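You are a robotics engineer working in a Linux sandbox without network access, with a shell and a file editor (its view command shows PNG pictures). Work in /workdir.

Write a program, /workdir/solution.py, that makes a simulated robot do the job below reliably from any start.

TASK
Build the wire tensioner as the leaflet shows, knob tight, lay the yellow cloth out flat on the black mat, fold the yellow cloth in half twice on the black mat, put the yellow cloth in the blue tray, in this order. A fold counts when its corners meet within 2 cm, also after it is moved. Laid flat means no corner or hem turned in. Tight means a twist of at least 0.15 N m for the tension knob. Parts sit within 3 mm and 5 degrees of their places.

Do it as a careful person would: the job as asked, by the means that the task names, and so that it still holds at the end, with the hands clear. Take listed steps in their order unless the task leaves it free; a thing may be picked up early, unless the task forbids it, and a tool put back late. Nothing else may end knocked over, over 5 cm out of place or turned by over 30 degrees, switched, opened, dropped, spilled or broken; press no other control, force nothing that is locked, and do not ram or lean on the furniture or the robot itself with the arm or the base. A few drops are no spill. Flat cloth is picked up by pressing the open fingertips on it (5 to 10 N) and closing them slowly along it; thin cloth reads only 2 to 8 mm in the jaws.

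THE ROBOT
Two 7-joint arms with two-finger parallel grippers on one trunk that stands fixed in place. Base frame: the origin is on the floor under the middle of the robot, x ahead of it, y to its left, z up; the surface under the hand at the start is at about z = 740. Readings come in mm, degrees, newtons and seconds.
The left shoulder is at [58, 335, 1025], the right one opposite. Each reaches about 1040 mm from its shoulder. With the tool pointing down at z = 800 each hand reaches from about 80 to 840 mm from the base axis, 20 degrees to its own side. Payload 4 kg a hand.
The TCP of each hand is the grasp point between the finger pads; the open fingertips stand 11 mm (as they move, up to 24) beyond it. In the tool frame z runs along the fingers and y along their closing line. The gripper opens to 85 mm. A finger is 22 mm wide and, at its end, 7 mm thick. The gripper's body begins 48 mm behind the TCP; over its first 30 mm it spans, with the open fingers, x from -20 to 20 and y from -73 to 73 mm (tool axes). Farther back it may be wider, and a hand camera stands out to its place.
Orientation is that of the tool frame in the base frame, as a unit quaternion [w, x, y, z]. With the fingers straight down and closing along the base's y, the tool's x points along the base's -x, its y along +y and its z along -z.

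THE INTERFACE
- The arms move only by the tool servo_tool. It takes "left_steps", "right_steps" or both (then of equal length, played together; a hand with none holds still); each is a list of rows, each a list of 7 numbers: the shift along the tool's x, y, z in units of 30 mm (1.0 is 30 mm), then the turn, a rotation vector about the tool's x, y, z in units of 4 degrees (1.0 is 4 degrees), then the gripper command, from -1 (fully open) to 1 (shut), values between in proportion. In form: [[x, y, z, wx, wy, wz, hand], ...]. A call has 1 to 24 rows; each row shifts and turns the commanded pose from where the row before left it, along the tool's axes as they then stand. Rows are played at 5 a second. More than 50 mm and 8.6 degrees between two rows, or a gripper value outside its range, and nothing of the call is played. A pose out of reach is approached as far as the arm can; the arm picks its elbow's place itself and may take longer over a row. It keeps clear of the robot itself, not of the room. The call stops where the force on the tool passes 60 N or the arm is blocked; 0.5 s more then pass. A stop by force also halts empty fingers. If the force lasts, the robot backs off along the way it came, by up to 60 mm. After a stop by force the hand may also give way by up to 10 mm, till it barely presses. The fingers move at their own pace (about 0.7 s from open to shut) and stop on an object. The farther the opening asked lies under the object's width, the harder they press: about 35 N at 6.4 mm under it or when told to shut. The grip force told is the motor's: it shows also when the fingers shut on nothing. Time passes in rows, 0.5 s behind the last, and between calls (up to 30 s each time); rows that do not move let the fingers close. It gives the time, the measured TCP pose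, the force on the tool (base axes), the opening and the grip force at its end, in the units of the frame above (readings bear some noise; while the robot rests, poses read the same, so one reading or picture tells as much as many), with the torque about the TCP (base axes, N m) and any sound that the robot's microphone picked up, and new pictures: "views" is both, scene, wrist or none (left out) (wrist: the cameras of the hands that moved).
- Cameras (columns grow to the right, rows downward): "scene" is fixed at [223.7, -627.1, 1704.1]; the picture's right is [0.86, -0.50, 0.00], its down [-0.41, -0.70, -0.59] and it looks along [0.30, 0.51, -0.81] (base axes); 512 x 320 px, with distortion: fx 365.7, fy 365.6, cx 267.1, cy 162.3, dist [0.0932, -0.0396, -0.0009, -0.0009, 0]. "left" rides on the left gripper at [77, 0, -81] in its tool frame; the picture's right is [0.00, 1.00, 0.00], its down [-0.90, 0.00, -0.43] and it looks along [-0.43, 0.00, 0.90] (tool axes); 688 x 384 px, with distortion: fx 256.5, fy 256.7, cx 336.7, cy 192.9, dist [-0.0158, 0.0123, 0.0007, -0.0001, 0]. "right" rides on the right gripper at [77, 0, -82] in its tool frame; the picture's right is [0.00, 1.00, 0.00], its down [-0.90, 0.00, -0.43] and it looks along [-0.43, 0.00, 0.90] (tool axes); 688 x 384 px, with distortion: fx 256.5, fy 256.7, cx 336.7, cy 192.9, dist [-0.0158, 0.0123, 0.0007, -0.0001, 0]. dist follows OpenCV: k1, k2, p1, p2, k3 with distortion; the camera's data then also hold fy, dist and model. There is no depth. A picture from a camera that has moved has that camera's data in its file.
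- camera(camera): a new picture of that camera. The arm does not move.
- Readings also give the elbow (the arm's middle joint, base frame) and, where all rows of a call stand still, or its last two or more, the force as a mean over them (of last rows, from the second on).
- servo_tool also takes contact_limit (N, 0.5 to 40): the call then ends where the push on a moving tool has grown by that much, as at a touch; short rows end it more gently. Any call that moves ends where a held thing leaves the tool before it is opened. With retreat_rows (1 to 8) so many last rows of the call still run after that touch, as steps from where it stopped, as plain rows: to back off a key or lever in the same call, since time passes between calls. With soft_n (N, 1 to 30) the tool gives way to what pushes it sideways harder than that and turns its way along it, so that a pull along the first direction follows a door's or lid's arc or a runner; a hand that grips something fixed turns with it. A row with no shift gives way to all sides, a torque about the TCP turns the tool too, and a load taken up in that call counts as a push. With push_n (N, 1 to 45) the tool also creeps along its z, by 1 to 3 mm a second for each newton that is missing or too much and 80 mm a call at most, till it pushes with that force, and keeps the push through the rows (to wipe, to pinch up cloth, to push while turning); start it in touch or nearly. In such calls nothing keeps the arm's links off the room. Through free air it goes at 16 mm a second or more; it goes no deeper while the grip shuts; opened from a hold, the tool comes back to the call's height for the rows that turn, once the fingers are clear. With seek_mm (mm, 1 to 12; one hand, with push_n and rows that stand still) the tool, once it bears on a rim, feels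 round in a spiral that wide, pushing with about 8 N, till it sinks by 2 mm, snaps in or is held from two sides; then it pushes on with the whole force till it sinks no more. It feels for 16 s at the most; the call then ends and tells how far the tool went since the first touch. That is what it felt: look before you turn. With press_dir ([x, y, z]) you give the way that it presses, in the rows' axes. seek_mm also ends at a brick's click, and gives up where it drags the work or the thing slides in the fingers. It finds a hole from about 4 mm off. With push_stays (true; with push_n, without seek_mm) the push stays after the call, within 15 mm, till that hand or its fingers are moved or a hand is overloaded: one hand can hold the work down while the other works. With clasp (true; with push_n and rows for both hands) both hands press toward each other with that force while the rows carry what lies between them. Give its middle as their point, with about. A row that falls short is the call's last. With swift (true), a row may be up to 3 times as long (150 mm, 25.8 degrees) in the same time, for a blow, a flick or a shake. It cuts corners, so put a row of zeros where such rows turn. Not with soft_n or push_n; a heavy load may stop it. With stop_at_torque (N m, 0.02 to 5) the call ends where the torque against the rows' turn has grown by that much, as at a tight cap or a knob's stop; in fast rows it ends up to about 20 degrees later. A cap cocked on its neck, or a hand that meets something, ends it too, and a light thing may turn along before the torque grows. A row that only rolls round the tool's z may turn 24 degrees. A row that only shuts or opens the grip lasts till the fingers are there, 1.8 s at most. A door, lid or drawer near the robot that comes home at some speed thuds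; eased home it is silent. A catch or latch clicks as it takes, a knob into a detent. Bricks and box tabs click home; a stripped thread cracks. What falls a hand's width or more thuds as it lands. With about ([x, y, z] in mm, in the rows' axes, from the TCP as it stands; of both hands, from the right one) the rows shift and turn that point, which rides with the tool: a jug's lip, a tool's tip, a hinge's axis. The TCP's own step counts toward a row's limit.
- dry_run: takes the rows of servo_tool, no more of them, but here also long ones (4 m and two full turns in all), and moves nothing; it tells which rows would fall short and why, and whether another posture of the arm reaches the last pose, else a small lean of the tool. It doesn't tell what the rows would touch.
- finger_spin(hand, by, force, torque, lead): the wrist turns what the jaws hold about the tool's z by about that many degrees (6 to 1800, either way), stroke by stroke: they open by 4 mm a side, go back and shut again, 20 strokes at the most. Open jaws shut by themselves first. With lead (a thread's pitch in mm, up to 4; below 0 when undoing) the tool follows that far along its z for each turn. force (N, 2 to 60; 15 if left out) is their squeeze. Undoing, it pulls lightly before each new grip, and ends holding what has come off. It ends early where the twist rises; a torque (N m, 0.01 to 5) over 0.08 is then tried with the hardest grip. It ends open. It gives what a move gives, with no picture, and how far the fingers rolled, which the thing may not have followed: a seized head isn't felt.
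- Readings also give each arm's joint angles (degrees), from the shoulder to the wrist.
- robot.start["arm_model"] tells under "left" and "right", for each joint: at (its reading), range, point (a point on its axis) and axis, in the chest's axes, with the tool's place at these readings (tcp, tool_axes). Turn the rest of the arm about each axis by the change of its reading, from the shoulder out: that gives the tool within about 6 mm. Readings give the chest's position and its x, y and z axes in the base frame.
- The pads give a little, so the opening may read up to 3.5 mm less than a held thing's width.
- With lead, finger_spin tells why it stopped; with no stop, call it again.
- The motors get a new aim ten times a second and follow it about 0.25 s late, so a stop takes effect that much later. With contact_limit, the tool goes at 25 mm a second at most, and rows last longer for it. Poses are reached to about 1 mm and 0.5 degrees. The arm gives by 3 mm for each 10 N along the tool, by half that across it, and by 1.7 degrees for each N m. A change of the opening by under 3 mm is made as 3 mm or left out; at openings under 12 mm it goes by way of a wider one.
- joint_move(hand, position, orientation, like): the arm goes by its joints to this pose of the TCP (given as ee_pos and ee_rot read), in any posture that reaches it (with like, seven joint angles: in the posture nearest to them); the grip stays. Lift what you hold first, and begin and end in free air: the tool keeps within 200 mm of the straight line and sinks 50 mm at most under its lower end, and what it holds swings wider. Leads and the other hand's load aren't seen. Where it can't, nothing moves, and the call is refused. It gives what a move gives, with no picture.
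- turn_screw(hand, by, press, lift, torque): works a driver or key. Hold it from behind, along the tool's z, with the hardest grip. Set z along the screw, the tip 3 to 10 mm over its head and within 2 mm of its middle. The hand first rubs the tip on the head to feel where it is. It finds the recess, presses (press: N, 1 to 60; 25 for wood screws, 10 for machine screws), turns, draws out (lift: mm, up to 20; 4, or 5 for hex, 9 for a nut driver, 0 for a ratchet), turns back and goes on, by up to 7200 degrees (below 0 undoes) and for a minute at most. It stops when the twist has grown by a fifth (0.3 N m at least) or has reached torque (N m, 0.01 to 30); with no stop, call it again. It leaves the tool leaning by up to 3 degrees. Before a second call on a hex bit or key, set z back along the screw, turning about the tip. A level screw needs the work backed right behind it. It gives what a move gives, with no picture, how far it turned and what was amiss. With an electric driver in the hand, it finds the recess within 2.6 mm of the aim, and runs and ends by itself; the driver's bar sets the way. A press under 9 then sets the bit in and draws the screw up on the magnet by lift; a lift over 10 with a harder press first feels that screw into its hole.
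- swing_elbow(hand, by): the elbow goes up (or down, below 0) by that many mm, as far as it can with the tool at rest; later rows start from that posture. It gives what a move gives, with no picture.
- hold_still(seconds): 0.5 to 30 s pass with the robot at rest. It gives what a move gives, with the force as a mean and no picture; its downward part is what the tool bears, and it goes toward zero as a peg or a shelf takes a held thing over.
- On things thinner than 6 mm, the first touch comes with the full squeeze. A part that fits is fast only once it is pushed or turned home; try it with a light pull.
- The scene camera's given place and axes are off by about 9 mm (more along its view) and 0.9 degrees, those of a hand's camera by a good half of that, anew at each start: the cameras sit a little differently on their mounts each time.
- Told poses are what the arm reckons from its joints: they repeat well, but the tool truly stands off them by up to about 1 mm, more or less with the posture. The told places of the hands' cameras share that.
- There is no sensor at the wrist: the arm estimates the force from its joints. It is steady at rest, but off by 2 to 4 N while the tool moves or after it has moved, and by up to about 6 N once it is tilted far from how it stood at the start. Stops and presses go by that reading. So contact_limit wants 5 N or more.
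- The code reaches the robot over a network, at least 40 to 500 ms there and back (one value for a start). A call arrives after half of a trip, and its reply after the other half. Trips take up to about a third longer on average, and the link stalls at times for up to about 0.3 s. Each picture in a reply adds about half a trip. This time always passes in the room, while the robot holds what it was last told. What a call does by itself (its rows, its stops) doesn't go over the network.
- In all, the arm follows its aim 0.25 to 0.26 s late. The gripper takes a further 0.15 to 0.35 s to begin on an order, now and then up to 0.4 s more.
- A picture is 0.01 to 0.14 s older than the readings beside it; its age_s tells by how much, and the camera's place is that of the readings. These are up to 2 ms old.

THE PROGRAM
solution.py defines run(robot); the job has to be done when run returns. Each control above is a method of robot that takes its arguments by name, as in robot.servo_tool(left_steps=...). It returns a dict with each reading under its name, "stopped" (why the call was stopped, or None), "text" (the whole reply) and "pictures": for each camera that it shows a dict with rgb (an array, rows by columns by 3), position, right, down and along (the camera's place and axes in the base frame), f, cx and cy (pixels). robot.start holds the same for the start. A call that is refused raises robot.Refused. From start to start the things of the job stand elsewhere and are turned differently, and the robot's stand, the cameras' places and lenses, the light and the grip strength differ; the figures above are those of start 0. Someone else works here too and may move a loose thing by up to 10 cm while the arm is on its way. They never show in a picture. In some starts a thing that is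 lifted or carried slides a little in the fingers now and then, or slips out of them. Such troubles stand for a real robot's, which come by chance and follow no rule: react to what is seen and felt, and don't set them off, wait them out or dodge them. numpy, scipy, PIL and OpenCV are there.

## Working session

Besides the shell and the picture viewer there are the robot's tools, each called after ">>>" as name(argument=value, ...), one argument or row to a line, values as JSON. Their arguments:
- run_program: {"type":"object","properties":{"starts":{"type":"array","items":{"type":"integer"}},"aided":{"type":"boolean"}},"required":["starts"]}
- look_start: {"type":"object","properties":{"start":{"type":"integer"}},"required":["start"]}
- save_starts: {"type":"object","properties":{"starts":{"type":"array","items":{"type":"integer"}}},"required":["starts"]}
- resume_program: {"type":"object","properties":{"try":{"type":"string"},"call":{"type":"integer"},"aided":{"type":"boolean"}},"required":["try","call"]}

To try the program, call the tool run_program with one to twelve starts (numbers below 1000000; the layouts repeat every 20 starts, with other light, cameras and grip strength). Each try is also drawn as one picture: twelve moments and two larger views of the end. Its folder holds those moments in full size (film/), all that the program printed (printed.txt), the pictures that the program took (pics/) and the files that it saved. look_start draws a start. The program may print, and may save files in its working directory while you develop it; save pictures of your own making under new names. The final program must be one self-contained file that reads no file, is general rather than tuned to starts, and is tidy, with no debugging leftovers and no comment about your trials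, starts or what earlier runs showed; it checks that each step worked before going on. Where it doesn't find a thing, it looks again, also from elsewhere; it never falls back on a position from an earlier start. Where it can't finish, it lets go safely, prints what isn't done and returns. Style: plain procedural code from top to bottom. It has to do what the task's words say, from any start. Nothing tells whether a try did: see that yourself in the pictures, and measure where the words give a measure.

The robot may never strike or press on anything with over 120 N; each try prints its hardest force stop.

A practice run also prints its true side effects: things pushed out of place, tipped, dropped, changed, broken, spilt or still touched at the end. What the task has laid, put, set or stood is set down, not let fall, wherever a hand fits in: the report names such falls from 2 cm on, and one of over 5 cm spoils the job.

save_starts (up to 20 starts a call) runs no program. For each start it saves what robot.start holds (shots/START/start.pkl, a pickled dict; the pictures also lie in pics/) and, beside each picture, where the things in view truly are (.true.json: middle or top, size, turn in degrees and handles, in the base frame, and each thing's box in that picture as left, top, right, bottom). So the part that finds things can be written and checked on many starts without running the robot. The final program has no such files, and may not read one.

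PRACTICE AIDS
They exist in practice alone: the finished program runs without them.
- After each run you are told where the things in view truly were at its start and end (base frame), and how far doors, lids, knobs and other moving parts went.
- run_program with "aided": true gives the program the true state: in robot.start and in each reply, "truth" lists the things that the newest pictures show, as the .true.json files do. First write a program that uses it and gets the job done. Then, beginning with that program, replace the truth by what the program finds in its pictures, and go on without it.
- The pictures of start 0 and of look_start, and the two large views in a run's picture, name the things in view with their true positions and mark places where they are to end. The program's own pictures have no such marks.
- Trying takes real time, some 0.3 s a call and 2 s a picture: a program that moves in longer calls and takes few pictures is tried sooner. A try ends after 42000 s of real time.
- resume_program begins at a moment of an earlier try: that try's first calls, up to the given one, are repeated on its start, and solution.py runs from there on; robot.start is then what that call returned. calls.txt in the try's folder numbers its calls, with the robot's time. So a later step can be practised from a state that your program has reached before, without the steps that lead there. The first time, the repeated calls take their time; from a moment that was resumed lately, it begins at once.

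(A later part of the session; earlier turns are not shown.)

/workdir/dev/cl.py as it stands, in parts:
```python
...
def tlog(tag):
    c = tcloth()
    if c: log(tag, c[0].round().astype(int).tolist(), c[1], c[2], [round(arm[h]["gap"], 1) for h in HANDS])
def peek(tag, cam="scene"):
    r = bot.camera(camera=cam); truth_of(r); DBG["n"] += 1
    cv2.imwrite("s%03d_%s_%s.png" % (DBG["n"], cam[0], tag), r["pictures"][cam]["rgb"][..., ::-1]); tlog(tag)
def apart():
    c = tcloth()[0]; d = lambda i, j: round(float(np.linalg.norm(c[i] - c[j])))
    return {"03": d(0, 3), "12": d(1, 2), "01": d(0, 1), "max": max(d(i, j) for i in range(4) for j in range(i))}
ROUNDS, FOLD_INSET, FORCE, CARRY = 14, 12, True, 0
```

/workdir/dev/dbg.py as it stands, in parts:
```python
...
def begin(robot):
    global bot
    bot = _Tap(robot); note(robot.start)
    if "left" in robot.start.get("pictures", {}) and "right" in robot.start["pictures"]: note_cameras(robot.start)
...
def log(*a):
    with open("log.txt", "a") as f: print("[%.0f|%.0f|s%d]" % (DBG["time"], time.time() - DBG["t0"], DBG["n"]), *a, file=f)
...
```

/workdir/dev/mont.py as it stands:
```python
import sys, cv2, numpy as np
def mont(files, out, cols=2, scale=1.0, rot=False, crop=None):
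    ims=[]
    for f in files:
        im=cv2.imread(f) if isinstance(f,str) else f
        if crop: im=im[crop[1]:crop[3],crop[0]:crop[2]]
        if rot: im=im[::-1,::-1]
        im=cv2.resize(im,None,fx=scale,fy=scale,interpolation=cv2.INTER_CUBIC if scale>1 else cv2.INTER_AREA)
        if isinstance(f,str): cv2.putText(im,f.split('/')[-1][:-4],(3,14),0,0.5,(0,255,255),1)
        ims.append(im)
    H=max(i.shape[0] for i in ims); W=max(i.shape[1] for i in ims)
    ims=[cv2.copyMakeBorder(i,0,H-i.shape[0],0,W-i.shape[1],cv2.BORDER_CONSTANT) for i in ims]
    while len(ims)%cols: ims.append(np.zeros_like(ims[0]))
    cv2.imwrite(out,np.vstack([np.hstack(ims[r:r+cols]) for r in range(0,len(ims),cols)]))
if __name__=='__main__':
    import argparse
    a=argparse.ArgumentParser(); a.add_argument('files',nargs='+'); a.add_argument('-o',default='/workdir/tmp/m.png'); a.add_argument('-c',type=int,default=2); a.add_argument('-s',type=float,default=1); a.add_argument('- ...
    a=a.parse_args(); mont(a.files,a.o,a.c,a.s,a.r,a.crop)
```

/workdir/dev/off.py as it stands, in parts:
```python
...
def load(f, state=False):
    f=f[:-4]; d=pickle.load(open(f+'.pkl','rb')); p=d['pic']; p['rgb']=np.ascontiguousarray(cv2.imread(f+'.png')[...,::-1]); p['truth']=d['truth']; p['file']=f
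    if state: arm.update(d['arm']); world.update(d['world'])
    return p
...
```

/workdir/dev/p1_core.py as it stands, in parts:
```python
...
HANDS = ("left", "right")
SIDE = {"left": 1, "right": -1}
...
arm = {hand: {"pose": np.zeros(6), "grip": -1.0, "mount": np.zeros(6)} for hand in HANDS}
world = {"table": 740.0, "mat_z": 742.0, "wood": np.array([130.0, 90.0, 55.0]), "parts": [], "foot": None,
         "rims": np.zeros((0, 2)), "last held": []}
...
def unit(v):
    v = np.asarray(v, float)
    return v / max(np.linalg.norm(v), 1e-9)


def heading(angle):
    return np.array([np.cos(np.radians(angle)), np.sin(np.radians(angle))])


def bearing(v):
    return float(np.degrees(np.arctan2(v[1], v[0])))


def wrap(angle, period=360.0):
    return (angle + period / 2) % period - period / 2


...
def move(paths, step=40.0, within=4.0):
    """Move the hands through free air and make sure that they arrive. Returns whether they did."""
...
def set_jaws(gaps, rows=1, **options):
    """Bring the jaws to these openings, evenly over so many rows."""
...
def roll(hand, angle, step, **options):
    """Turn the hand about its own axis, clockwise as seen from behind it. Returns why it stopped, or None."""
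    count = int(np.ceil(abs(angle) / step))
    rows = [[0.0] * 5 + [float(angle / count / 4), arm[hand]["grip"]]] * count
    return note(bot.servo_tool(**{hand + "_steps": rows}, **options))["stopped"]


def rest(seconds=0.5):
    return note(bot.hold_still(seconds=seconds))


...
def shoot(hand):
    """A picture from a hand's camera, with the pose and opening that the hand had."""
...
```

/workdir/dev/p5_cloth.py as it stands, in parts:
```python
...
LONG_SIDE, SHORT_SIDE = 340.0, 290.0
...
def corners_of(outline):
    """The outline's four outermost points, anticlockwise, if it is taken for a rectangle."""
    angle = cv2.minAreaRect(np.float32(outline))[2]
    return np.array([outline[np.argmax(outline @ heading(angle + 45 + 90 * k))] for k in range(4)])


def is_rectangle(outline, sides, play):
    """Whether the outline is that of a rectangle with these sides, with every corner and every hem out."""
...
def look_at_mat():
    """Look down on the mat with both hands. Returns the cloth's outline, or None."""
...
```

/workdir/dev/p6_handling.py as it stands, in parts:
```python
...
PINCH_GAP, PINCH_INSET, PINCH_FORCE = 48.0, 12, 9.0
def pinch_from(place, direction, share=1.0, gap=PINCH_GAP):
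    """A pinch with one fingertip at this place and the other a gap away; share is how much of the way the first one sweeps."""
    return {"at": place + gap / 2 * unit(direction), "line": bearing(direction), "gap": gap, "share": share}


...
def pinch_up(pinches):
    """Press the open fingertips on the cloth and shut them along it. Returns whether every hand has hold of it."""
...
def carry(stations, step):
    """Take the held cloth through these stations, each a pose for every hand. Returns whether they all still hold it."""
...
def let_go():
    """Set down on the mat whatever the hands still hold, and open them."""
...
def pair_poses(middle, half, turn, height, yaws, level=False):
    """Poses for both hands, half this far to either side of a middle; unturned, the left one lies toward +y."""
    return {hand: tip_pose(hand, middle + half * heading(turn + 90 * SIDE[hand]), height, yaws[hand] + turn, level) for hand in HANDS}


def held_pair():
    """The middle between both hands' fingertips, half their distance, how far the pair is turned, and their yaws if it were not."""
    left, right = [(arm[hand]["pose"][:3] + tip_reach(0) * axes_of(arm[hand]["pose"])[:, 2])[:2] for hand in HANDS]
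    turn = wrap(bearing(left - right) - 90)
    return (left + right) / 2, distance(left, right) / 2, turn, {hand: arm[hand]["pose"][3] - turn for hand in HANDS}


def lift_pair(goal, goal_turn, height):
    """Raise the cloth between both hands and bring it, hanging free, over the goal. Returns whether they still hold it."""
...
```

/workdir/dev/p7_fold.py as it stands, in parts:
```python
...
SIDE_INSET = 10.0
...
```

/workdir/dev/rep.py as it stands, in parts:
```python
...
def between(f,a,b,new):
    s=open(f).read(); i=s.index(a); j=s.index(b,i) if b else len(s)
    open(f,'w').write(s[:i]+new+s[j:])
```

```bash
cd /workdir/dev; cat p5_cloth.py p6_handling.py
```

```text
# ---------------------------------------------------------------- seeing the cloth

LONG_SIDE, SHORT_SIDE = 340.0, 290.0


def yellow_in(picture, centre, half, z):
    """Where a top view shows the cloth's colour, where it is valid, and the place of each of its pixels."""
    rgb, valid, origin = top_view(picture, centre, half, z)
    places = origin + np.moveaxis(np.indices(valid.shape), 0, -1)
    red, green, blue = np.moveaxis(blur(rgb, 0.7) + 4, -1, 0)
    wood = world["wood"] + 4
    yellower = green - blue * wood[1] / wood[2]
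    yellow = (yellower > 0.08 * green) & (ndimage.maximum_filter(yellower, 5) > 0.2 * green) & (green - blue > 15)
    warm = (red - blue > 0.25 * red) & (red - blue > 15) & (within_rectangle(places, world["mat"]) > 5)
    past_blur = red - blue > 0.35 * ndimage.maximum_filter(red - blue, 5)
    return (yellow | warm) & past_blur & (red > green) & valid, valid, places


def cloth_in(pictures, centre, half, height=1.0):
    """The outline of the cloth, each spot taken from the nearest camera that sees it; None if there is hardly any."""
    yellow, nearest = False, np.inf
    for picture in pictures:
        seen, valid, places = yellow_in(picture, centre, half, world["mat_z"] + height)
        away = np.where(valid, np.linalg.norm(places - picture["position"][:2], axis=-1), np.inf)
        yellow, nearest = np.where(away < nearest, seen, yellow), np.minimum(away, nearest)
    patch = largest(closed(opened(yellow, 1), 3))
    return outline_of(patch, places[0, 0]) if patch.sum() > 2500 else None


def area_of(outline):
    return cv2.contourArea(np.float32(outline))


def outline_of(patch, origin):
    """Points a millimetre apart round a patch, anticlockwise."""
    points = max(cv2.findContours(np.uint8(patch), cv2.RETR_EXTERNAL, cv2.CHAIN_APPROX_NONE)[0], key=len)[:, 0, ::-1]
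    points = ndimage.gaussian_filter1d(points + origin, 1.5, axis=0, mode="wrap")
    if cv2.contourArea(np.float32(points), oriented=True) < 0:
        points = points[::-1]
    points = np.vstack([points, points[:1]])
    run = np.append(0, np.cumsum(np.linalg.norm(np.diff(points, axis=0), axis=1)))
    return np.column_stack([np.interp(np.arange(0, run[-1], 1.0), run, points[:, k]) for k in (0, 1)])


def tips_of(outline):
    """The outline's pointed places, each with how much it looks like a corner of the cloth lying flat (0 to 1)."""
    ahead, behind = np.roll(outline, -22, 0) - outline, np.roll(outline, 22, 0) - outline
    angles = np.degrees(np.angle((behind @ [1, 1j]) / (ahead @ [1, 1j]))) % 360
    tips = []
    for index in np.flatnonzero((angles < 130) & (angles == ndimage.minimum_filter1d(angles, 45, mode="wrap"))):
        sides, middles, crooked = [], [], 0.0
        for way in (1, -1):
            points = outline.take(index + way * np.arange(5, 45), 0, mode="wrap")
            _, spread, axes = np.linalg.svd(points - points.mean(0), full_matrices=False)
            sides.append(axes[0] * np.sign(axes[0] @ (points[-1] - points[0])))
            middles.append(points.mean(0))
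            crooked += spread[1] / np.sqrt(len(points))
        angle = (bearing(sides[1]) - bearing(sides[0])) % 360
        run = np.linalg.lstsq(np.column_stack([sides[0], -sides[1]]), middles[1] - middles[0], rcond=None)[0]
        blunt = np.linalg.norm(outline - middles[0] - run[0] * sides[0], axis=1).min()
        doubt = (max(angle - 95, 0) / 15) ** 2 + (max(80 - angle, 0) / 50) ** 2 + (max(blunt - 2, 0) / 8) ** 2 + (crooked / 3) ** 2
        tips.append({"at": outline[index], "index": index, "angle": angle, "blunt": blunt, "score": 1 / (1 + doubt),
                     "inward": unit(unit(ahead[index]) + unit(behind[index]))})
    return tips


def stretch_of(outline, first, last):
    """The outline from one tip on to another."""
    return outline.take(first["index"] + np.arange((last["index"] - first["index"]) % len(outline) + 1), 0, mode="wrap")


def inward_of(stretch):
    """The direction from a stretch of outline into the cloth."""
    return heading(bearing(stretch[-1] - stretch[0]) + 90)


def corners_of(outline):
    """The outline's four outermost points, anticlockwise, if it is taken for a rectangle."""
    angle = cv2.minAreaRect(np.float32(outline))[2]
    return np.array([outline[np.argmax(outline @ heading(angle + 45 + 90 * k))] for k in range(4)])


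def is_rectangle(outline, sides, play):
    """Whether the outline is that of a rectangle with these sides, with every corner and every hem out."""
    corners = corners_of(outline)
    lengths = np.linalg.norm(np.roll(corners, -1, 0) - corners, axis=1)
    lacking = min((np.tile(order, 2) - lengths for order in (sides, sides[::-1])), key=lambda v: np.abs(v).max())
    tips = [tip for tip in tips_of(outline) if tip["angle"] < 112 and tip["blunt"] < 7]
    pointed = [any(distance(tip["at"], corner) < 8 for tip in tips) for corner in corners]
    log("rectangle", lacking, pointed, area_of(outline) / np.prod(sides))
    return all(pointed) and np.abs(lacking).max() < play and area_of(outline) > np.prod(np.array(sides) - play / 2)


def on_mat(outline):
    return within_rectangle(outline, world["mat"]).min() > -2


def look_at_mat():
    """Look down on the mat with both hands. Returns the cloth's outline, or None."""
    poses = {}
    for hand in HANDS:
        arm[hand]["grip"] = -1.0
        xy = (min(world["mat"]["middle"][0], 560), world["mat"]["middle"][1] + 10 + 100 * SIDE[hand])
        poses[hand] = viewing_pose(xy, world["table"] + 380, 90 * SIDE[hand], 10)
    cross_over(poses, over_stud(), step=48, within=15)
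    return cloth_in([shoot(hand) for hand in HANDS], world["mat"]["middle"], 330)


# ---------------------------------------------------------------- handling the cloth

PINCH_GAP, PINCH_INSET, PINCH_FORCE = 48.0, 12, 9.0


def pinch_from(place, direction, share=1.0, gap=PINCH_GAP):
    """A pinch with one fingertip at this place and the other a gap away; share is how much of the way the first one sweeps."""
    return {"at": place + gap / 2 * unit(direction), "line": bearing(direction), "gap": gap, "share": share}


def pinch_along_hem(stretch, inward):
    """A pinch that gathers the corner at the start of a stretch of outline along its hem."""
    along = unit(stretch[PINCH_INSET + 48] - stretch[PINCH_INSET])
    return pinch_from(stretch[PINCH_INSET] + 9 * unit(inward - along * (inward @ along)), along)


def pinch_across_tip(outline, index, gap=PINCH_GAP):
    """A pinch that takes a point of the outline from both sides."""
    before, after = outline.take([index - 35, index + 35], 0, mode="wrap")
    across = unit(after - before)
    inward = heading(bearing(across) + 90)
    middle = (before + after) / 2
    middle = middle + max(20 - (middle - outline[index]) @ inward, 0) * inward
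    return pinch_from(middle - gap / 2 * across, across, 0.5, gap)


def fit_hand(hand, pinch, turn, goal):
    """The pinch with a yaw at which this hand can make it and then bring it, turned by so much, to the goal; or None."""
    low, tall = foot_obstacles()
    low.append((world["rims"], 8))
    tall.append((world["leaflet"], -35))
    options = []
    for yaw in np.arange(-540, 540, 180) + (pinch["line"] + 90) % 180:
        strain = max(abs(yaw - middle_yaw(hand, pinch["at"])), abs(yaw + turn - middle_yaw(hand, goal)))
        room = room_for_hand(pinch["at"], yaw, pinch["gap"], low, tall)
        if strain < 168 and room > 4 and reaches(hand, tip_pose(hand, pinch["at"], 0, yaw, level=True)):
            options.append((strain + 2 * max(25 - room, 0), yaw))
    return dict(pinch, yaw=min(options)[1]) if options else None


def sweep_jaws(pinches, opening, force):
    """Shut or open the jaws slowly with the fingertips pressed on the cloth, each finger going its share of the way."""
    steps = {}
    for hand, pinch in pinches.items():
        shares = np.concatenate([np.zeros(3), np.linspace(0, 1, 12), [1]])
        gaps = (pinch["gap"] + 6) * shares if opening else pinch["gap"] * (1 - shares)
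        drift = (pinch["share"] - 0.5) * np.sign(heading(pinch["line"]) @ heading(pinch["yaw"] + 90))
        steps[hand + "_steps"] = [[0.0, float(drift * (before - gap) / 30), 0.0, 0.0, 0.0, 0.0, grip_for(gap)]
                                  for before, gap in zip(gaps, gaps[1:])]
        arm[hand]["grip"] = grip_for(gaps[-1])
    if note(bot.servo_tool(**steps, push_n=force))["stopped"]:
        set_jaws({hand: pinch["gap"] * opening for hand, pinch in pinches.items()}, 5)


def gripping(hands):
    return all(0.6 < arm[hand]["gap"] < 30 for hand in hands)


def hover(pinches, height):
    for hand, pinch in pinches.items():
        arm[hand]["grip"] = grip_for(pinch["gap"])
    poses = {hand: tip_pose(hand, pinch["at"], height, pinch["yaw"], level=True) for hand, pinch in pinches.items()}
    return cross_over(poses, over_stud(), step=48)


def pinch_up(pinches):
    """Press the open fingertips on the cloth and shut them along it. Returns whether every hand has hold of it."""
    if not hover(pinches, 28):
        log("hover missed", [(arm[h]["pose"], pinches[h]) for h in pinches])
        return False
    follow({hand: [tip_pose(hand, pinch["at"], 1, pinch["yaw"], level=True)] for hand, pinch in pinches.items()}, 5, contact_limit=8)
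    sweep_jaws(pinches, False, PINCH_FORCE)
    log("pinched", [(h, arm[h]["gap"], arm[h]["pose"].round()) for h in pinches])
    return gripping(pinches)


def carry(stations, step):
    """Take the held cloth through these stations, each a pose for every hand. Returns whether they all still hold it."""
    for poses in stations:
        for _ in range(3):
            if not follow({hand: [pose] for hand, pose in poses.items()}, step) or not gripping(poses):
                break
        if max(miss(h, poses[h]) for h in poses) > 12: log("short", [(poses[h].round(), arm[h]["pose"].round()) for h in poses], DBG["reply"]["text"].split("time_s")[0][:200])
        if not gripping(poses):
            return False
    return True


def let_go():
    """Set down on the mat whatever the hands still hold, and open them."""
    holders = [hand for hand in HANDS if gripping([hand])]
    if len(holders) == 1 and arm[holders[0]]["pose"][2] > world["mat_z"] + 50:
        hand = holders[0]
        other = HANDS[hand == "left"]
        park(other)
        drape(hand, arm[hand]["pose"][3], arm[hand]["pose"][2] - world["mat_z"])
    elif holders:
        follow({hand: [tip_pose(hand, arm[hand]["pose"], 8, arm[hand]["pose"][3])] for hand in holders}, 20, contact_limit=8)
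    set_jaws({hand: 60 for hand in HANDS})


# ---------------------------------------------------------------- laying the cloth out flat

def drape_line(hand):
    """Where this hand ends when it drapes the cloth across the mat, and the direction in which it goes."""
    middle = world["mat"]["middle"]
    return np.array([min(middle[0] + 150, 700), middle[1] + 10 + 130 * SIDE[hand]]), heading(38 * SIDE[hand])


def drape(hand, yaw, length):
    """Let the cloth hang from one hand and trail it out over the mat, so that its lowest corner ends up showing."""
    end, way = drape_line(hand)
    run = min(length + 110, 500)
    here = arm[hand]["pose"]
    lifted = [tip_pose(hand, here, 150, here[3]), tip_pose(hand, (here[:2] + end - run * way) / 2, length, (here[3] + yaw) / 2)]
    lifted = [pose for pose in lifted if pose[2] > here[2]]
    stations = [(run, length), (run - 45, length - 25), (45, 45), (0, 6)]
    carry([{hand: pose} for pose in lifted + [tip_pose(hand, end - back * way, height, yaw) for back, height in stations]], 35)
    world["last held"] = [end]
    set_jaws({hand: 50})


def heap_in(picture, centre, half):
    """The middle of the heap of cloth in this picture, or None."""
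    outline = cloth_in([picture], centre, half, 25)
    if outline is None or area_of(outline) < 6000:
        return None
    inside = np.zeros((2 * half + 1, 2 * half + 1), np.uint8)
    cv2.fillPoly(inside, [np.int32(outline - centre + half)[:, ::-1]], 1)
    depth = ndimage.distance_transform_edt(np.pad(inside, 1))[1:-1, 1:-1]
    return centre - half + np.array(np.unravel_index(depth.argmax(), depth.shape))


def note_rims(picture):
    """Add the pale or blue things that stand beside the mat to those that the fingers keep off."""
    rgb, valid, origin = top_view(picture, world["mat"]["middle"] + (120, 220), 320, world["table"] + 35, 3.0)
    points = origin + 3.0 * np.argwhere(valid & (rgb[..., 2] > 0.75 * rgb[..., 0] + 10))
    on_table = on_level(picture, project(picture, with_z(points, world["table"] + 35)), world["table"])
    world["rims"] = np.vstack([world["rims"], points[within_rectangle(on_table, world["mat"]) < -8]])


def find_heap():
    """Look over the table for the cloth. Returns the hand on its side, and its middle."""
    for hand, y in (("left", 340), ("left", 120), ("left", 540), ("right", -150), ("right", -400)):
        xy = np.array([min(world["mat"]["middle"][0], 540), world["mat"]["middle"][1] + y])
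        arm[hand]["grip"] = -1.0
        park(HANDS[hand == "left"])
        travel(hand, viewing_pose(xy, world["table"] + 440, 90 * SIDE[hand], 10), over_stud(), step=48, within=15)
        picture = shoot(hand)
        note_rims(picture)
        heap = heap_in(picture, xy + (80, 0), 400)
        if heap is not None:
            return hand, heap
    raise Trouble("the yellow cloth was not found")


def fetch_cloth():
    """Take the cloth from where it lies in a heap and drape it over the mat."""
    for attempt in range(6):
        hand, heap = find_heap()
        for _ in range(3):
            yaw = bearing(heap - SHOULDER[hand][:2]) + 180 * SIDE[hand]
            arm[hand]["grip"] = grip_for(54)
            travel(hand, tip_pose(hand, heap, 150, yaw, level=True), over_stud())
            before, heap = heap, heap_in(shoot(hand), heap, 220)
            if heap is None or distance(heap, before) < 25:
                break
        if heap is None:
            continue
        go(hand, tip_pose(hand, heap, 70, yaw, level=True))
        lower(hand, tip_pose(hand, heap, 0 if attempt else 18, yaw, level=True), 5, 7)
        set_jaws({hand: 0}, 6)
        log("heap", heap, arm[hand]["gap"], arm[hand]["pose"])
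        if gripping([hand]) and carry([{hand: tip_pose(hand, heap, height, yaw)} for height in (100, 330)], 30):
            drape(hand, 120 * SIDE[hand], 360)
            return
        let_go()
    raise Trouble("the yellow cloth could not be picked up")


def cloth_middle(depth, width):
    """Where the middle of a cloth this deep and wide should lie: on the mat, within reach and away from the tensioner."""
    mat = world["mat"]
    play = np.maximum((mat["sides"] - (depth, width)) / 2 - 14, 0)
    return np.clip((520, max(mat["middle"][1] + 15, 30)), mat["middle"] - play, mat["middle"] + play)


def plan_spread(pinches, inward, depth):
    """Share two pinches out between the hands, so that the cloth, which lies inward of them, can be laid along x; or None."""
    for first, second in sorted((pinches, pinches[::-1]), key=lambda pair: -pair[0]["at"][1]):
        turn = wrap(90 - bearing(first["at"] - second["at"]))
        middle = cloth_middle(depth, LONG_SIDE + SHORT_SIDE - depth) if depth >= SHORT_SIDE else cloth_middle(360, 400)
        way = -np.sign(heading(bearing(inward) + turn)[0])
        fitted = {hand: fit_hand(hand, pinch, turn, middle + (way * depth / 2, 130 * SIDE[hand]))
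                  for hand, pinch in zip(HANDS, (first, second))}
        if abs(turn) < 115 and all(fitted.values()):
            return {"pinches": fitted, "turn": turn, "way": way, "middle": middle, "depth": depth}
    return None


def pair_poses(middle, half, turn, height, yaws, level=False):
    """Poses for both hands, half this far to either side of a middle; unturned, the left one lies toward +y."""
    return {hand: tip_pose(hand, middle + half * heading(turn + 90 * SIDE[hand]), height, yaws[hand] + turn, level) for hand in HANDS}


def held_pair():
    """The middle between both hands' fingertips, half their distance, how far the pair is turned, and their yaws if it were not."""
    left, right = [(arm[hand]["pose"][:3] + tip_reach(0) * axes_of(arm[hand]["pose"])[:, 2])[:2] for hand in HANDS]
    turn = wrap(bearing(left - right) - 90)
    return (left + right) / 2, distance(left, right) / 2, turn, {hand: arm[hand]["pose"][3] - turn for hand in HANDS}


def lift_pair(goal, goal_turn, height):
    """Raise the cloth between both hands and bring it, hanging free, over the goal. Returns whether they still hold it."""
    middle, half, turn, yaws = held_pair()
    via = (middle + world["mat"]["middle"]) / 2 if distance(middle, goal) > 150 else middle
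    count = int(abs(goal_turn - turn) // 25) + 1
    stations = [pair_poses((middle + via) / 2, half - 1, turn, 0.45 * height, yaws), pair_poses(via, half - 1, turn, height, yaws)]
    for share in np.arange(1, count + 1) / count:
        stations.append(pair_poses(via + share * (goal - via), half - 1, turn + share * (goal_turn - turn), height, yaws))
    return carry(stations, 35)


def spread(job):
    """Lift the cloth by two pinches and trail it out over the mat."""
    depth, forward = job["depth"], np.array([job["way"], 0.0])
    end = job["middle"] + (depth / 2 - 9) * forward
    if pinch_up(job["pinches"]):
        _, half, _, yaws = held_pair()
        stations = [pair_poses(end - back * forward, half - 1, 0, height, yaws, level=height < 50)
                    for back, height in ((depth + 15, depth - 40), (70, 45), (0, 3))]
        if lift_pair(end - (depth + 55) * forward, 0, depth + 15) and not peek("hang") and carry(stations, 25):
            sweep_jaws(job["pinches"], True, 3)
            world["last held"] = [arm[hand]["pose"][:2] for hand in HANDS]
            return
    let_go()


def just_held(tip):
    return any(distance(tip["at"], place) < 75 for place in world["last held"])


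def hem_spread(outline, tips):
    """The spread by the stretch of outline that looks most like a whole hem, or None."""
    jobs = []
    for first in tips:
        for last in tips:
            stretch = stretch_of(outline, first, last)
            chord = distance(first["at"], last["at"])
            if not (215 < chord < LONG_SIDE + 15 and len(stretch) < 1.25 * chord):
                continue
            inward = inward_of(stretch)
            length = min((LONG_SIDE, SHORT_SIDE), key=lambda side: abs(side - len(stretch) + 3))
            bulge = -((stretch - stretch[0]) @ inward).min()
            score = 1 / (1 + ((length - len(stretch)) / 35) ** 2 + (bulge / 25) ** 2)
            pinches = []
            for tip, hem in ((first, stretch), (last, stretch[::-1])):
                score *= np.sqrt(tip["score"]) * (0.65 if just_held(tip) else 1.0)
                narrow = distance(*outline.take([tip["index"] - 60, tip["index"] + 60], 0, mode="wrap")) < 62
                pinches.append(pinch_across_tip(outline, tip["index"]) if narrow else pinch_along_hem(hem, inward))
            job = plan_spread(pinches, inward, LONG_SIDE + SHORT_SIDE - length)
            if job:
                jobs.append(dict(job, score=score * (1 - abs(job["turn"]) / 1000)))
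    return max(jobs, key=lambda job: job["score"], default=None)


def diagonal_spread(outline):
    """The spread by the two ends of the cloth if it lies stretched out from corner to corner, or None."""
    apart = np.linalg.norm(outline[::3, None] - outline[None, ::3], axis=-1)
    ends = 3 * np.array(np.unravel_index(apart.argmax(), apart.shape))
    if apart.max() < 365:
        return None
    across = heading(bearing(outline[ends[0]] - outline[ends[1]]) + 90)
    pinches = [pinch_across_tip(outline, end) for end in ends]
    return plan_spread(pinches, across * -np.sign(across[0]), 240) or plan_spread(pinches, across * np.sign(across[0]), 240)


def drape_by_tip(outline, tips, skip):
    """Drape the cloth from one of its tips, the most corner-like but for so many. Returns whether a hand could get at one."""
    tips = [tip for tip in tips if not just_held(tip)] or tips
    tips = sorted(tips, key=lambda tip: -tip["score"])
    for tip in tips[skip % len(tips):] + tips if tips else []:
        for hand in HANDS:
            end, way = drape_line(hand)
            turn = wrap(bearing(-way) - bearing(tip["inward"]))
            pinch = fit_hand(hand, pinch_across_tip(outline, tip["index"]), turn, end)
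            if pinch:
                park(HANDS[hand == "left"])
                if pinch_up({hand: pinch}):
                    drape(hand, pinch["yaw"] + turn, 440)
                else:
                    let_go()
                return True
    return False


def lay_flat():
    """Work the cloth open on the mat till it lies flat. Returns its outline.

    Draped from a corner it shows the opposite one; spread by both it is a triangle; spread by a hem it opens."""
    best_share, stalls, drapes, triangle = 0.0, 0, 0, False
    for _ in range(ROUNDS):
        outline = look_at_mat()
        tlog("VIEW")
        if outline is None or np.mean(within_rectangle(outline, world["mat"]) > -25) < 0.6:
            fetch_cloth()
            continue
        share = area_of(outline) / LONG_SIDE / SHORT_SIDE
        if share > 0.9 and is_rectangle(outline, (LONG_SIDE, SHORT_SIDE), 16) and on_mat(outline):
            return outline
        stalls = 0 if share > best_share + 0.02 else stalls + 1
        best_share = max(best_share, share)
        tips = tips_of(outline)
        hem = hem_spread(outline, tips)
        diagonal = None if triangle or share > 0.6 else diagonal_spread(outline)
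        least = 0.03 if triangle or share > 0.6 else 0.6 if diagonal else 0.4
        job = hem if hem and hem["score"] > least else diagonal
        log("choice", round(share, 2), stalls, hem and round(hem["score"], 2), bool(diagonal), job and (job is hem, job["turn"], job["way"], job["depth"]))
        if job and stalls < (8 if share > 0.8 else 3):
            spread(job)
            triangle = job is diagonal
            continue
        if not drape_by_tip(outline, tips, drapes // 3):
            fetch_cloth()
        best_share, stalls, drapes, triangle = 0.0, 0, drapes + 1, False
    raise Trouble("the cloth does not lie flat")
```

```bash
cd /workdir/dev; cat p7_fold.py cl.py c9.py dbg.py mk.sh st.py
```

```text
# ---------------------------------------------------------------- folding the cloth

SIDE_INSET = 10.0


def edge_pinches(outline, out, yaws, width):
    """Pinches at both ends of the edge of about this width that needs the least turn to face out. Returns them, or None."""
    corners = corners_of(outline)
    lengths = np.linalg.norm(np.roll(corners, -1, 0) - corners, axis=1)
    start = min((0, 1), key=lambda k: abs(lengths[k] + lengths[k + 2] - 2 * width))
    for k in (start, start + 2):
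        ends = corners[k], corners[(k + 1) % 4]
        along = unit(ends[1] - ends[0])
        inward = heading(bearing(along) + 90)
        turn = wrap(bearing(out) - bearing(-inward))
        if -135 <= turn < 45:
            return {hand: dict(pinch_from(end + SIDE_INSET * SIDE[hand] * along + FOLD_INSET * inward, inward), yaw=yaws[hand] - turn)
                    for hand, end in zip(HANDS, ends)}
    return None


def lower_corner(hand, near, outward):
    """Where this hand's camera sees the corner of the layer on the mat, or None if that corner is not out."""
    outline = cloth_in([shoot(hand)], near, 95)
    if outline is None:
        return None
    corner = outline[np.argmax(outline @ outward)]
    tips = [tip for tip in tips_of(outline) if distance(tip["at"], corner) < 10]
    log("lower corner", hand, corner, near, [(tip["angle"], tip["blunt"]) for tip in tips])
    return corner


def fold(pinches, length, end, out):
    """Hang the cloth from two pinches, lay its lower half on the mat and the held half back over it, so that both end here."""
    if not pinch_up(pinches):
        return let_go()
    _, half, _, yaws = held_pair()
    turn, taken = wrap(bearing(out) - 180), PINCH_GAP + FOLD_INSET
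    hanging, upper = length - taken, length / 2 - taken
    stations = [(0, hanging - 10), (-length / 2 - 5, upper + 10)]
    stations += [(-length / 2 + a * upper, b * upper) for a, b in ((0.35, 0.9), (0.65, 0.6))]
    if not (lift_pair(end + 35 * out, turn, hanging + 30) and not peek("hang")
            and carry([pair_poses(end + s * out, half - 1, turn, height, yaws) for s, height in stations], 15)):
        return let_go()
    side = heading(turn + 90)
    corners = [lower_corner(hand, end + (half + SIDE_INSET) * SIDE[hand] * side, out + SIDE[hand] * side) for hand in HANDS]
    tlog("mid")
    if any(corner is None for corner in corners):
        return let_go()
    turn = wrap(bearing(corners[0] - corners[1]) - 90)
    middle = np.mean(corners, axis=0) + taken * heading(turn)
    if not carry([pair_poses(middle, half - 0.5, turn, height, yaws, level=True) for height in (28, 5)], 10):
        return let_go()
    for hand in HANDS: shoot(hand, "end")
    sweep_jaws(pinches, True, 3)
    move({hand: [at_height(hand, world["mat_z"] + 75)] for hand in HANDS})
    for hand in HANDS: shoot(hand, "rel")
    tlog("rel")


def fold_twice(outline):
    """Fold the flat cloth in half, its long sides first, and in half again. Returns its outline, or None if a fold is amiss."""
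    mat = world["mat"]["middle"]
    strip = np.array([np.clip(490, mat[0] - 45, mat[0] + 45), mat[1] / 2])
    folds = ((LONG_SIDE, SHORT_SIDE, heading(90), strip + (0, LONG_SIDE / 4), 180),
             (SHORT_SIDE, LONG_SIDE / 2, heading(180), strip - (SHORT_SIDE / 3, 0), 270))
    for length, width, out, end, yaw in folds:
        pinches = edge_pinches(outline, out, {hand: yaw * SIDE[hand] for hand in HANDS}, width)
        if pinches is None:
            return None
        fold(pinches, length, end, out)
        outline = look_at_mat()
        tlog("FOLDED"); log("apart", apart())
        if outline is None or not is_rectangle(outline, (length / 2, width), 16) and not FORCE:
            return None
    return outline


# ---------------------------------------------------------------- putting the cloth in the tray

TRAY_SIDES, TRAY_RIM, TRAY_FLOOR = np.array([220.0, 240.0]), 25.0, 4.0


def tray_in(picture, centre, half):
    """The blue tray's rim in this picture, or None."""
    rgb, valid, origin = top_view(picture, centre, half, world["table"] + TRAY_RIM, 2.0)
    red, green, blue = np.moveaxis(np.log(blur(rgb, 0.8) + 4), -1, 0)
    labels, count = ndimage.label(closed(opened(valid & (blue - red > 0.55) & (blue - green > 0.25), 1), 3))
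    for label in range(1, count + 1):
        tray = rectangle_of(labels == label, origin, 2.0)
        if np.abs(np.sort(tray["sides"]) - TRAY_SIDES).max() < 25:
            return tray
    return None


def find_tray():
    """Look over the table for the blue tray, and then at it from straight above. Returns it and that picture."""
    arm["left"]["grip"] = -1.0
    for spot in ((-60, 380), (60, 480), (-140, 500), (60, 280), (0, 600)):
        xy = world["mat"]["middle"] + spot
        for _ in range(3):
            travel("left", viewing_pose(xy, world["table"] + 400, 90, 20), over_stud(), step=48, within=15)
            picture = shoot("left")
            tray = tray_in(picture, xy, 360)
            log("tray", tray)
            if tray is None:
                break
            if distance(tray["middle"], xy) < 50:
                return tray, picture
            xy = tray["middle"]
    raise Trouble("the blue tray was not found")


def put_in_tray(outline):
    park("right")
    tray, _ = find_tray()
    corners = corners_of(outline)
    k = np.argmax([(corners[k] + corners[(k + 1) % 4])[0] for k in range(4)])
    a, b = corners[k], corners[(k + 1) % 4]
    along = unit(b - a); inward = heading(bearing(along) + 90)
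    way = heading(tray["yaw"]); depth = SHORT_SIDE / 2
    if CARRY == 0:
        pinch = pinch_from((a + b) / 2 - 24 * along + 9 * inward, along, 0.5); taken = 9
    elif CARRY == 1:
        pinch = pinch_from((a + b) / 2 - 6 * inward, inward, 1.0); taken = 42
    else:
        pinch = pinch_from((a + b) / 2 + 9 * inward, inward, 1.0); taken = 57
    turn = wrap(bearing(way) - bearing(-inward))
    end = tray["middle"] + (depth / 2 - taken) * way
    pinch = fit_hand("left", pinch, turn, end)
    if not pinch_up({"left": pinch}):
        return let_go()
    here, yaw, hanging = arm["left"]["pose"][:2], pinch["yaw"] + turn, depth - taken
    start = end - (hanging - 10) * way
    stations = [(here + 0.3 * hanging * inward, 0.7 * hanging), (here + 0.6 * hanging * inward, hanging + 70)]
    carry([{"left": tip_pose("left", xy, height, pinch["yaw"])} for xy, height in stations], 15)
    peek("lifted")
    stations = [(start, hanging + 70), (start - 10 * way, hanging + 25), (end - 0.35 * hanging * way, 0.5 * hanging), (end, 22), (end, 8)]
    carry([{"left": tip_pose("left", xy, height, yaw)} for xy, height in stations], 15)
    peek("down")
    sweep_jaws({"left": pinch}, True, 3)
    go("left", at_height("left", world["mat_z"] + 90)); shoot("left", "rel")
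    find_tray(); tlog("TRAY"); log("apart", apart())
def variant(robot):
    return int(abs(robot.start["left_ee_pos"][0] * 10 + robot.start["right_ee_pos"][1] * 10))
def tlog(tag):
    c = tcloth()
    if c: log(tag, c[0].round().astype(int).tolist(), c[1], c[2], [round(arm[h]["gap"], 1) for h in HANDS])
def peek(tag, cam="scene"):
    r = bot.camera(camera=cam); truth_of(r); DBG["n"] += 1
    cv2.imwrite("s%03d_%s_%s.png" % (DBG["n"], cam[0], tag), r["pictures"][cam]["rgb"][..., ::-1]); tlog(tag)
def apart():
    c = tcloth()[0]; d = lambda i, j: round(float(np.linalg.norm(c[i] - c[j])))
    return {"03": d(0, 3), "12": d(1, 2), "01": d(0, 1), "max": max(d(i, j) for i in range(4) for j in range(i))}
ROUNDS, FOLD_INSET, FORCE, CARRY = 14, 12, True, 0
def run(robot):
    global FOLD_INSET, CARRY
    begin(robot); survey(); search_table(False); park("right")
    v = variant(robot); FOLD_INSET = (11, 16)[v % 2]; CARRY = (v // 2) % 3; log("variant", FOLD_INSET, CARRY)
    try:
        fetch_cloth(); outline = lay_flat(); log("FLAT")
        outline = fold_twice(outline)
        put_in_tray(outline)
    except Trouble as e: log("TROUBLE", e)
    park("left")


# ---------------------------------------------------------------- dev only
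import pickle, time
np.set_printoptions(precision=1, suppress=True, linewidth=200)
DBG = {"n": 0, "truth": {}, "t0": time.time(), "time": 0}
_note = note
def note(reply):
    DBG["time"] = reply.get("time_s", DBG["time"]); DBG["reply"] = reply
    odd = [k + ":" + str(v) for k, v in reply.items() if "sound" in k or "hear" in k]
    if reply.get("stopped") and "torque grew" not in reply["stopped"] and "force on the tool changed" not in reply["stopped"]: odd.append(reply["stopped"])
    if odd: log("!!", *odd)
    return _note(reply)
def truth_of(reply):
    t = reply.get("truth") or []
    if isinstance(t, dict): t = t["things"]
    T = {}
    for x in t: T.setdefault(x["name"], []).append(x)
    DBG["truth"].update(T)
    return T
_shoot = shoot
class _Tap:
    def __init__(s, r): s.r = r; s.Refused = r.Refused; s.start = r.start
    def __getattr__(s, k): return getattr(s.r, k)
    def camera(s, camera):
        DBG["cam"] = s.r.camera(camera=camera); return DBG["cam"]
def begin(robot):
    global bot
    bot = _Tap(robot); note(robot.start)
    if "left" in robot.start.get("pictures", {}) and "right" in robot.start["pictures"]: note_cameras(robot.start)
def shoot(hand, tag=""):
    picture = _shoot(hand); reply = DBG["cam"]
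    import inspect
    DBG["n"] += 1
    name = "s%03d_%s_%s" % (DBG["n"], hand[0], tag or inspect.stack()[1].function)
    T = truth_of(reply)
    meta = {k: v for k, v in picture.items() if k != "rgb"}
    pickle.dump({"pic": meta, "truth": T, "arm": arm, "world": world, "time": DBG["time"]}, open(name + ".pkl", "wb"))
    cv2.imwrite(name + ".png", picture["rgb"][..., ::-1])
    return picture
def log(*a):
    with open("log.txt", "a") as f: print("[%.0f|%.0f|s%d]" % (DBG["time"], time.time() - DBG["t0"], DBG["n"]), *a, file=f)
def tcloth():
    c = DBG["truth"].get("yellow cloth", [None])[0]
    return c and (np.array(c["own_corners"]), c["lies_open"], c["top_z"])
#!/bin/bash
cd /workdir/dev; cat p[0-9]*.py dbg.py "$@" > ../solution.py; python3 -m py_compile ../solution.py; date
import sys,glob,pickle,base64
f=glob.glob(f'/workdir/runs/{sys.argv[1]}/{sys.argv[2]}*.pkl')[0]; d=pickle.load(open(f,'rb'))
print(f,d['time'])
open('/workdir/dev/state.py','w').write('''
def restore(robot):
    import base64
    begin(robot); a, w = pickle.loads(base64.b64decode(%r))
    for h in HANDS: arm[h].update(a[h])
    world.update(w); rest()
'''%base64.b64encode(pickle.dumps((d['arm'],d['world']))))
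L=[l.split() for l in open(f'/workdir/runs/{sys.argv[1]}/calls.txt') if l[0].isdigit()]
print([l for l in L if abs(float(l[1])-d['time'])<0.7])
```

```bash
cd /workdir/dev; cat rep.py lg.sh vw.py zc.py off.py; ls ../runs | tail -12; python3 -c "import mujoco" 2>&1 | tail -1
```

```text
def rep(f,*pairs):
    s=open(f).read()
    for a,b in zip(pairs[::2],pairs[1::2]):
        assert s.count(a)==1,(f,a,s.count(a))
        s=s.replace(a,b)
    open(f,'w').write(s)
def between(f,a,b,new):
    s=open(f).read(); i=s.index(a); j=s.index(b,i) if b else len(s)
    open(f,'w').write(s[:i]+new+s[j:])
#!/bin/bash
sed 's/np.float64//g; s/np.True_/T/g; s/array//g; s/\(\.[0-9][0-9]\)[0-9]*/\1/g; s/the force on the tool changed.*got/TOUCH/; s/  */ /g' /workdir/runs/$1/log.txt | cut -c1-${2:-400}
# vw.py RUN [first] [cols] [size]: all pictures of a run, overview pairs fused
exec(open('/workdir/dev/off.py').read())
runs=sys.argv[1].split(','); first=int(sys.argv[2]) if len(sys.argv)>2 else 0; cols=int(sys.argv[3]) if len(sys.argv)>3 else 5; S=int(sys.argv[4]) if len(sys.argv)>4 else 320
only=sys.argv[5].split(',') if len(sys.argv)>5 else None
ims=[]
for run in runs:
  F=[f for f in sorted(glob.glob(f'/workdir/runs/{run}/s[0-9]*.png')) if int(os.path.basename(f)[1:4])>=first and (not only or any(o in os.path.basename(f) for o in only))]
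  k=0
  while k<len(F):
    f=F[k]
    if 'l_look_at_mat' in f and k+1<len(F):
        ims.append(fused([load(f,True),load(F[k+1],True)],half=250,scale=500/(S-1))[0][:S,:S]); k+=2; continue
    im=cv2.imread(f); h,w=im.shape[:2]; im=cv2.resize(im[:,(w-h)//2-16:(w+h)//2+16],(S,S*h//(h+32)),interpolation=cv2.INTER_AREA)
    cv2.putText(im,os.path.basename(f)[:-4],(3,14),0,0.5,(0,255,255),1); ims.append(im); k+=1
mont(ims,'/workdir/tmp/m.png',cols)
# zc.py RUN first last corners: zoom on true corners in overview pictures
exec(open('/workdir/dev/off.py').read())
run=sys.argv[1]; a,b=int(sys.argv[2]),int(sys.argv[3]); ids=[int(c) for c in sys.argv[4]]
F=[f for f in sorted(glob.glob(f'/workdir/runs/{run}/s[0-9]*look_at_mat.png')) if a<=int(os.path.basename(f)[1:4])<=b]
ims=[]
for i in ids:
  for k in range(0,len(F)-1,2):
    P=[load(F[k],True),load(F[k+1],True)]
    T=[p['truth']['yellow cloth'][0] for p in P if 'yellow cloth' in p['truth']][-1]; c=np.array(T['own_corners'][i])
    p=min(P,key=lambda p:distance(p['position'],c))
    rgb,v,o=top_view(p,c[:2],60,743,0.5); im=bgr(rgb); cv2.circle(im,(120,120),3,(255,0,255),1)
    cv2.putText(im,'%s c%d z%.0f'%(os.path.basename(F[k])[:4],i,c[2]),(3,14),0,0.5,(255,255,0),1); ims.append(im)
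mont(ims,'/workdir/tmp/m.png',min(8,len(F)//2))
# offline helpers: exec(open('/workdir/dev/off.py').read())
import glob, pickle, os, sys, time
sys.path.insert(0,'/workdir/dev')
for _f in sorted(glob.glob('/workdir/dev/p[0-9]*.py')): exec(compile(open(_f).read(),_f,'exec'))
from mont import mont
np.set_printoptions(precision=2, suppress=True, linewidth=200)
def log(*a): print(*a)
def load(f, state=False):
    f=f[:-4]; d=pickle.load(open(f+'.pkl','rb')); p=d['pic']; p['rgb']=np.ascontiguousarray(cv2.imread(f+'.png')[...,::-1]); p['truth']=d['truth']; p['file']=f
    if state: arm.update(d['arm']); world.update(d['world'])
    return p
def pics(run, pat, state=False): return [load(f,state) for f in sorted(glob.glob(f'/workdir/runs/{run}/s[0-9]*{pat}*.png'))]
def bgr(a): return np.ascontiguousarray(np.clip(a,0,255).astype(np.uint8)[...,::-1])
import json
def start_pic(i,h='right'):
    s=pickle.load(open(f'/workdir/shots/{i}/start.pkl','rb')); p=dict(s['pictures'][h]); p.update(hand=h,gap=85.,file=f'shots/{i}')
    T={}
    for x in json.load(open(f'/workdir/shots/{i}/pics/000_{h}.true.json'))['things']: T.setdefault(x['name'],[]).append(x)
    p['truth']=T; return p
def calib(r):
    for h in HANDS: arm[h]['mount']=np.zeros(6)
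    world['mat']=find_mat(pics(r,'wide'))
    for h in HANDS: arm[h]['mount']=fit_mount(pics(r,h[0]+'_cal')+pics(r,h[0]+'_wide'))[0]
def fused(P, z=742.5, half=290, scale=1.0):
    c=world['mat']['middle']; out=0; tot=0
    for p in P:
        rgb,v,o=top_view(p,c,half,z,scale); g=o+scale*np.moveaxis(np.indices(v.shape),0,-1)
        w=v*np.exp(-np.linalg.norm(g-p['position'][:2],axis=-1)/3).astype(np.float64); out=out+rgb*w[...,None]; tot=tot+w
    im=bgr(out/(tot[...,None]+1e-300))
    T=[p['truth']['yellow cloth'][0] for p in P if 'yellow cloth' in p['truth']]
    if T:
        for i,k in enumerate(T[-1]['own_corners']):
            q=((np.array(k[:2])-o)/scale)[::-1].round().astype(int); cv2.circle(im,tuple(map(int,q)),4,(255,0,255),1); cv2.putText(im,str(i),(int(q[0])+5,int(q[1])),0,0.45,(255,255,0),1)
        cv2.putText(im,P[0]['file'].split('runs/')[1][:16]+' %.2f'%T[-1]['lies_open'],(3,14),0,0.5,(0,255,255),1)
    return im,o
024_start4
024_start6
024_start7
024_start8
025_start0
025_start1
025_start10
025_start11
025_start4
025_start6
025_start8
025_start9
```

```bash
cd /workdir/dev; mkdir -p old; cp p5_cloth.py p6_handling.py p7_fold.py old/; 
sed -i 's/LONG_SIDE, SHORT_SIDE = 340.0, 290.0/LONG_SIDE, SHORT_SIDE = 340.0, 300.0/' p5_cloth.py
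cat > st.py <<'E'
# st.py RUN sNNN [RUN sNNN ...]: states for resume_program, chosen by the robot's time
import sys,glob,pickle,base64
S={}
for run,s in zip(sys.argv[1::2],sys.argv[2::2]):
    f=glob.glob(f'/workdir/runs/{run}/{s}*.pkl')[0]; d=pickle.load(open(f,'rb'))
    S[d['time']]=(d['arm'],d['world'])
    L=[l.split() for l in open(f'/workdir/runs/{run}/calls.txt') if l[0].isdigit()]
    print(run,d['time'],[l[:3] for l in L if abs(float(l[1])-d['time'])<0.7])
open('/workdir/dev/state.py','w').write('''
def restore(robot):
    import base64
    begin(robot); S = pickle.loads(base64.b64decode(%r))
    t = rest()["time_s"]; a, w = S[min(S, key=lambda k: abs(k - t))]
    for h in HANDS: arm[h].update(a[h])
    world.update(w); rest()
'''%base64.b64encode(pickle.dumps(S)))
E
python3 - <<'E'
from rep import *
between('p7_fold.py','def edge_pinches','# ---------------------------------------------------------------- putting','''def crease_pinches(outline, length, turn):
    """Pinches at the middles of the two sides of about this length, for the pair of hands to be turned so; and the turn it has."""
    corners = corners_of(outline)
    sides = np.roll(corners, -1, 0) - corners
    lengths = np.linalg.norm(sides, axis=1)
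    start = min((0, 1), key=lambda k: abs(lengths[k] + lengths[k + 2] - 2 * length))
    ends = (corners + sides / 2)[start::2]
    if not -135 <= wrap(bearing(ends[0] - ends[1]) - 90) < 45:
        ends = ends[::-1]
    across = unit(ends[0] - ends[1])
    along = heading(bearing(across) - 90)
    return {hand: pinch_from(end - SIDE_INSET * SIDE[hand] * across - PINCH_GAP / 2 * along, along, 0.5)
            for hand, end in zip(HANDS, ends)}, wrap(bearing(along))


def trail(length, end, turn, way):
    """Lift what hangs from both hands, trail it out in this direction and let go of its held edge here."""
    _, half, _, yaws = held_pair()
    hanging = length - 20
    stations = [(hanging + 25, hanging - 10), (45, 35), (15, 6), (0, 4)]
    if not (lift_pair(end - (hanging + 60) * way, turn, hanging + 25) and not peek("hang")
            and carry([pair_poses(end - back * way, half - 1, turn, height, yaws, level=height < 50) for back, height in stations], 15)):
        return let_go()
    for hand in HANDS: shoot(hand, "end")
    tlog("end")
    set_jaws({hand: 30 for hand in HANDS}, 3)
    for hand in HANDS: shoot(hand, "open")
    move({hand: [pair_poses(end + ahead * way, half, turn, height, yaws, level=True)[hand] for ahead, height in ((45, 9), (55, 60))] for hand in HANDS}, 15)
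    for hand in HANDS: shoot(hand, "rel")
    tlog("rel")


def fold_twice(outline):
    """Fold the flat cloth in half, its long sides first, and in half again. Returns its outline, or None if a fold is amiss."""
    mat = world["mat"]["middle"]
    strip = np.array([np.clip(490, mat[0] - 45, mat[0] + 45), mat[1]])
    folds = ((LONG_SIDE, SHORT_SIDE, -90, heading(90), strip + (0, LONG_SIDE / 4 - 20), {"left": 270, "right": -90}),
             (SHORT_SIDE, LONG_SIDE / 2, 0, heading(0), strip + (SHORT_SIDE / 3, 0), {"left": 270, "right": -270}))
    for length, width, turn, way, end, yaws in folds:
        pinches, present = crease_pinches(outline, length, turn)
        for hand in HANDS:
            pinches[hand]["yaw"] = yaws[hand] + present
        if pinch_up(pinches):
            for hand in HANDS: shoot(hand, "pinch")
            trail(length / 2, end, turn, way)
        else:
            let_go()
        outline = look_at_mat()
        tlog("FOLDED"); log("apart", apart())
        if outline is None or not is_rectangle(outline, (length / 2, width), 16) and not FORCE:
            return None
    return outline


''')
E
cat > c10.py <<'E'
def run(robot):
    restore(robot)
    outline = look_at_mat(); tlog("FLAT")
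    fold_twice(outline)
E
python3 st.py 025_start9 s033 024_start2 s034 024_start7 s034; ./mk.sh cl.py state.py c10.py
```

```text
025_start9 260.4 [['118', '260.4', 's'], ['119', '260.5', 's'], ['120', '260.6', 's']]
024_start2 330.1 [['138', '330.1', 's'], ['139', '330.3', 's'], ['140', '330.8', 's']]
024_start7 336.4 [['154', '336.4', 's'], ['155', '336.5', 's'], ['156', '336.7', 's']]
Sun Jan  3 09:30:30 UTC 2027
```

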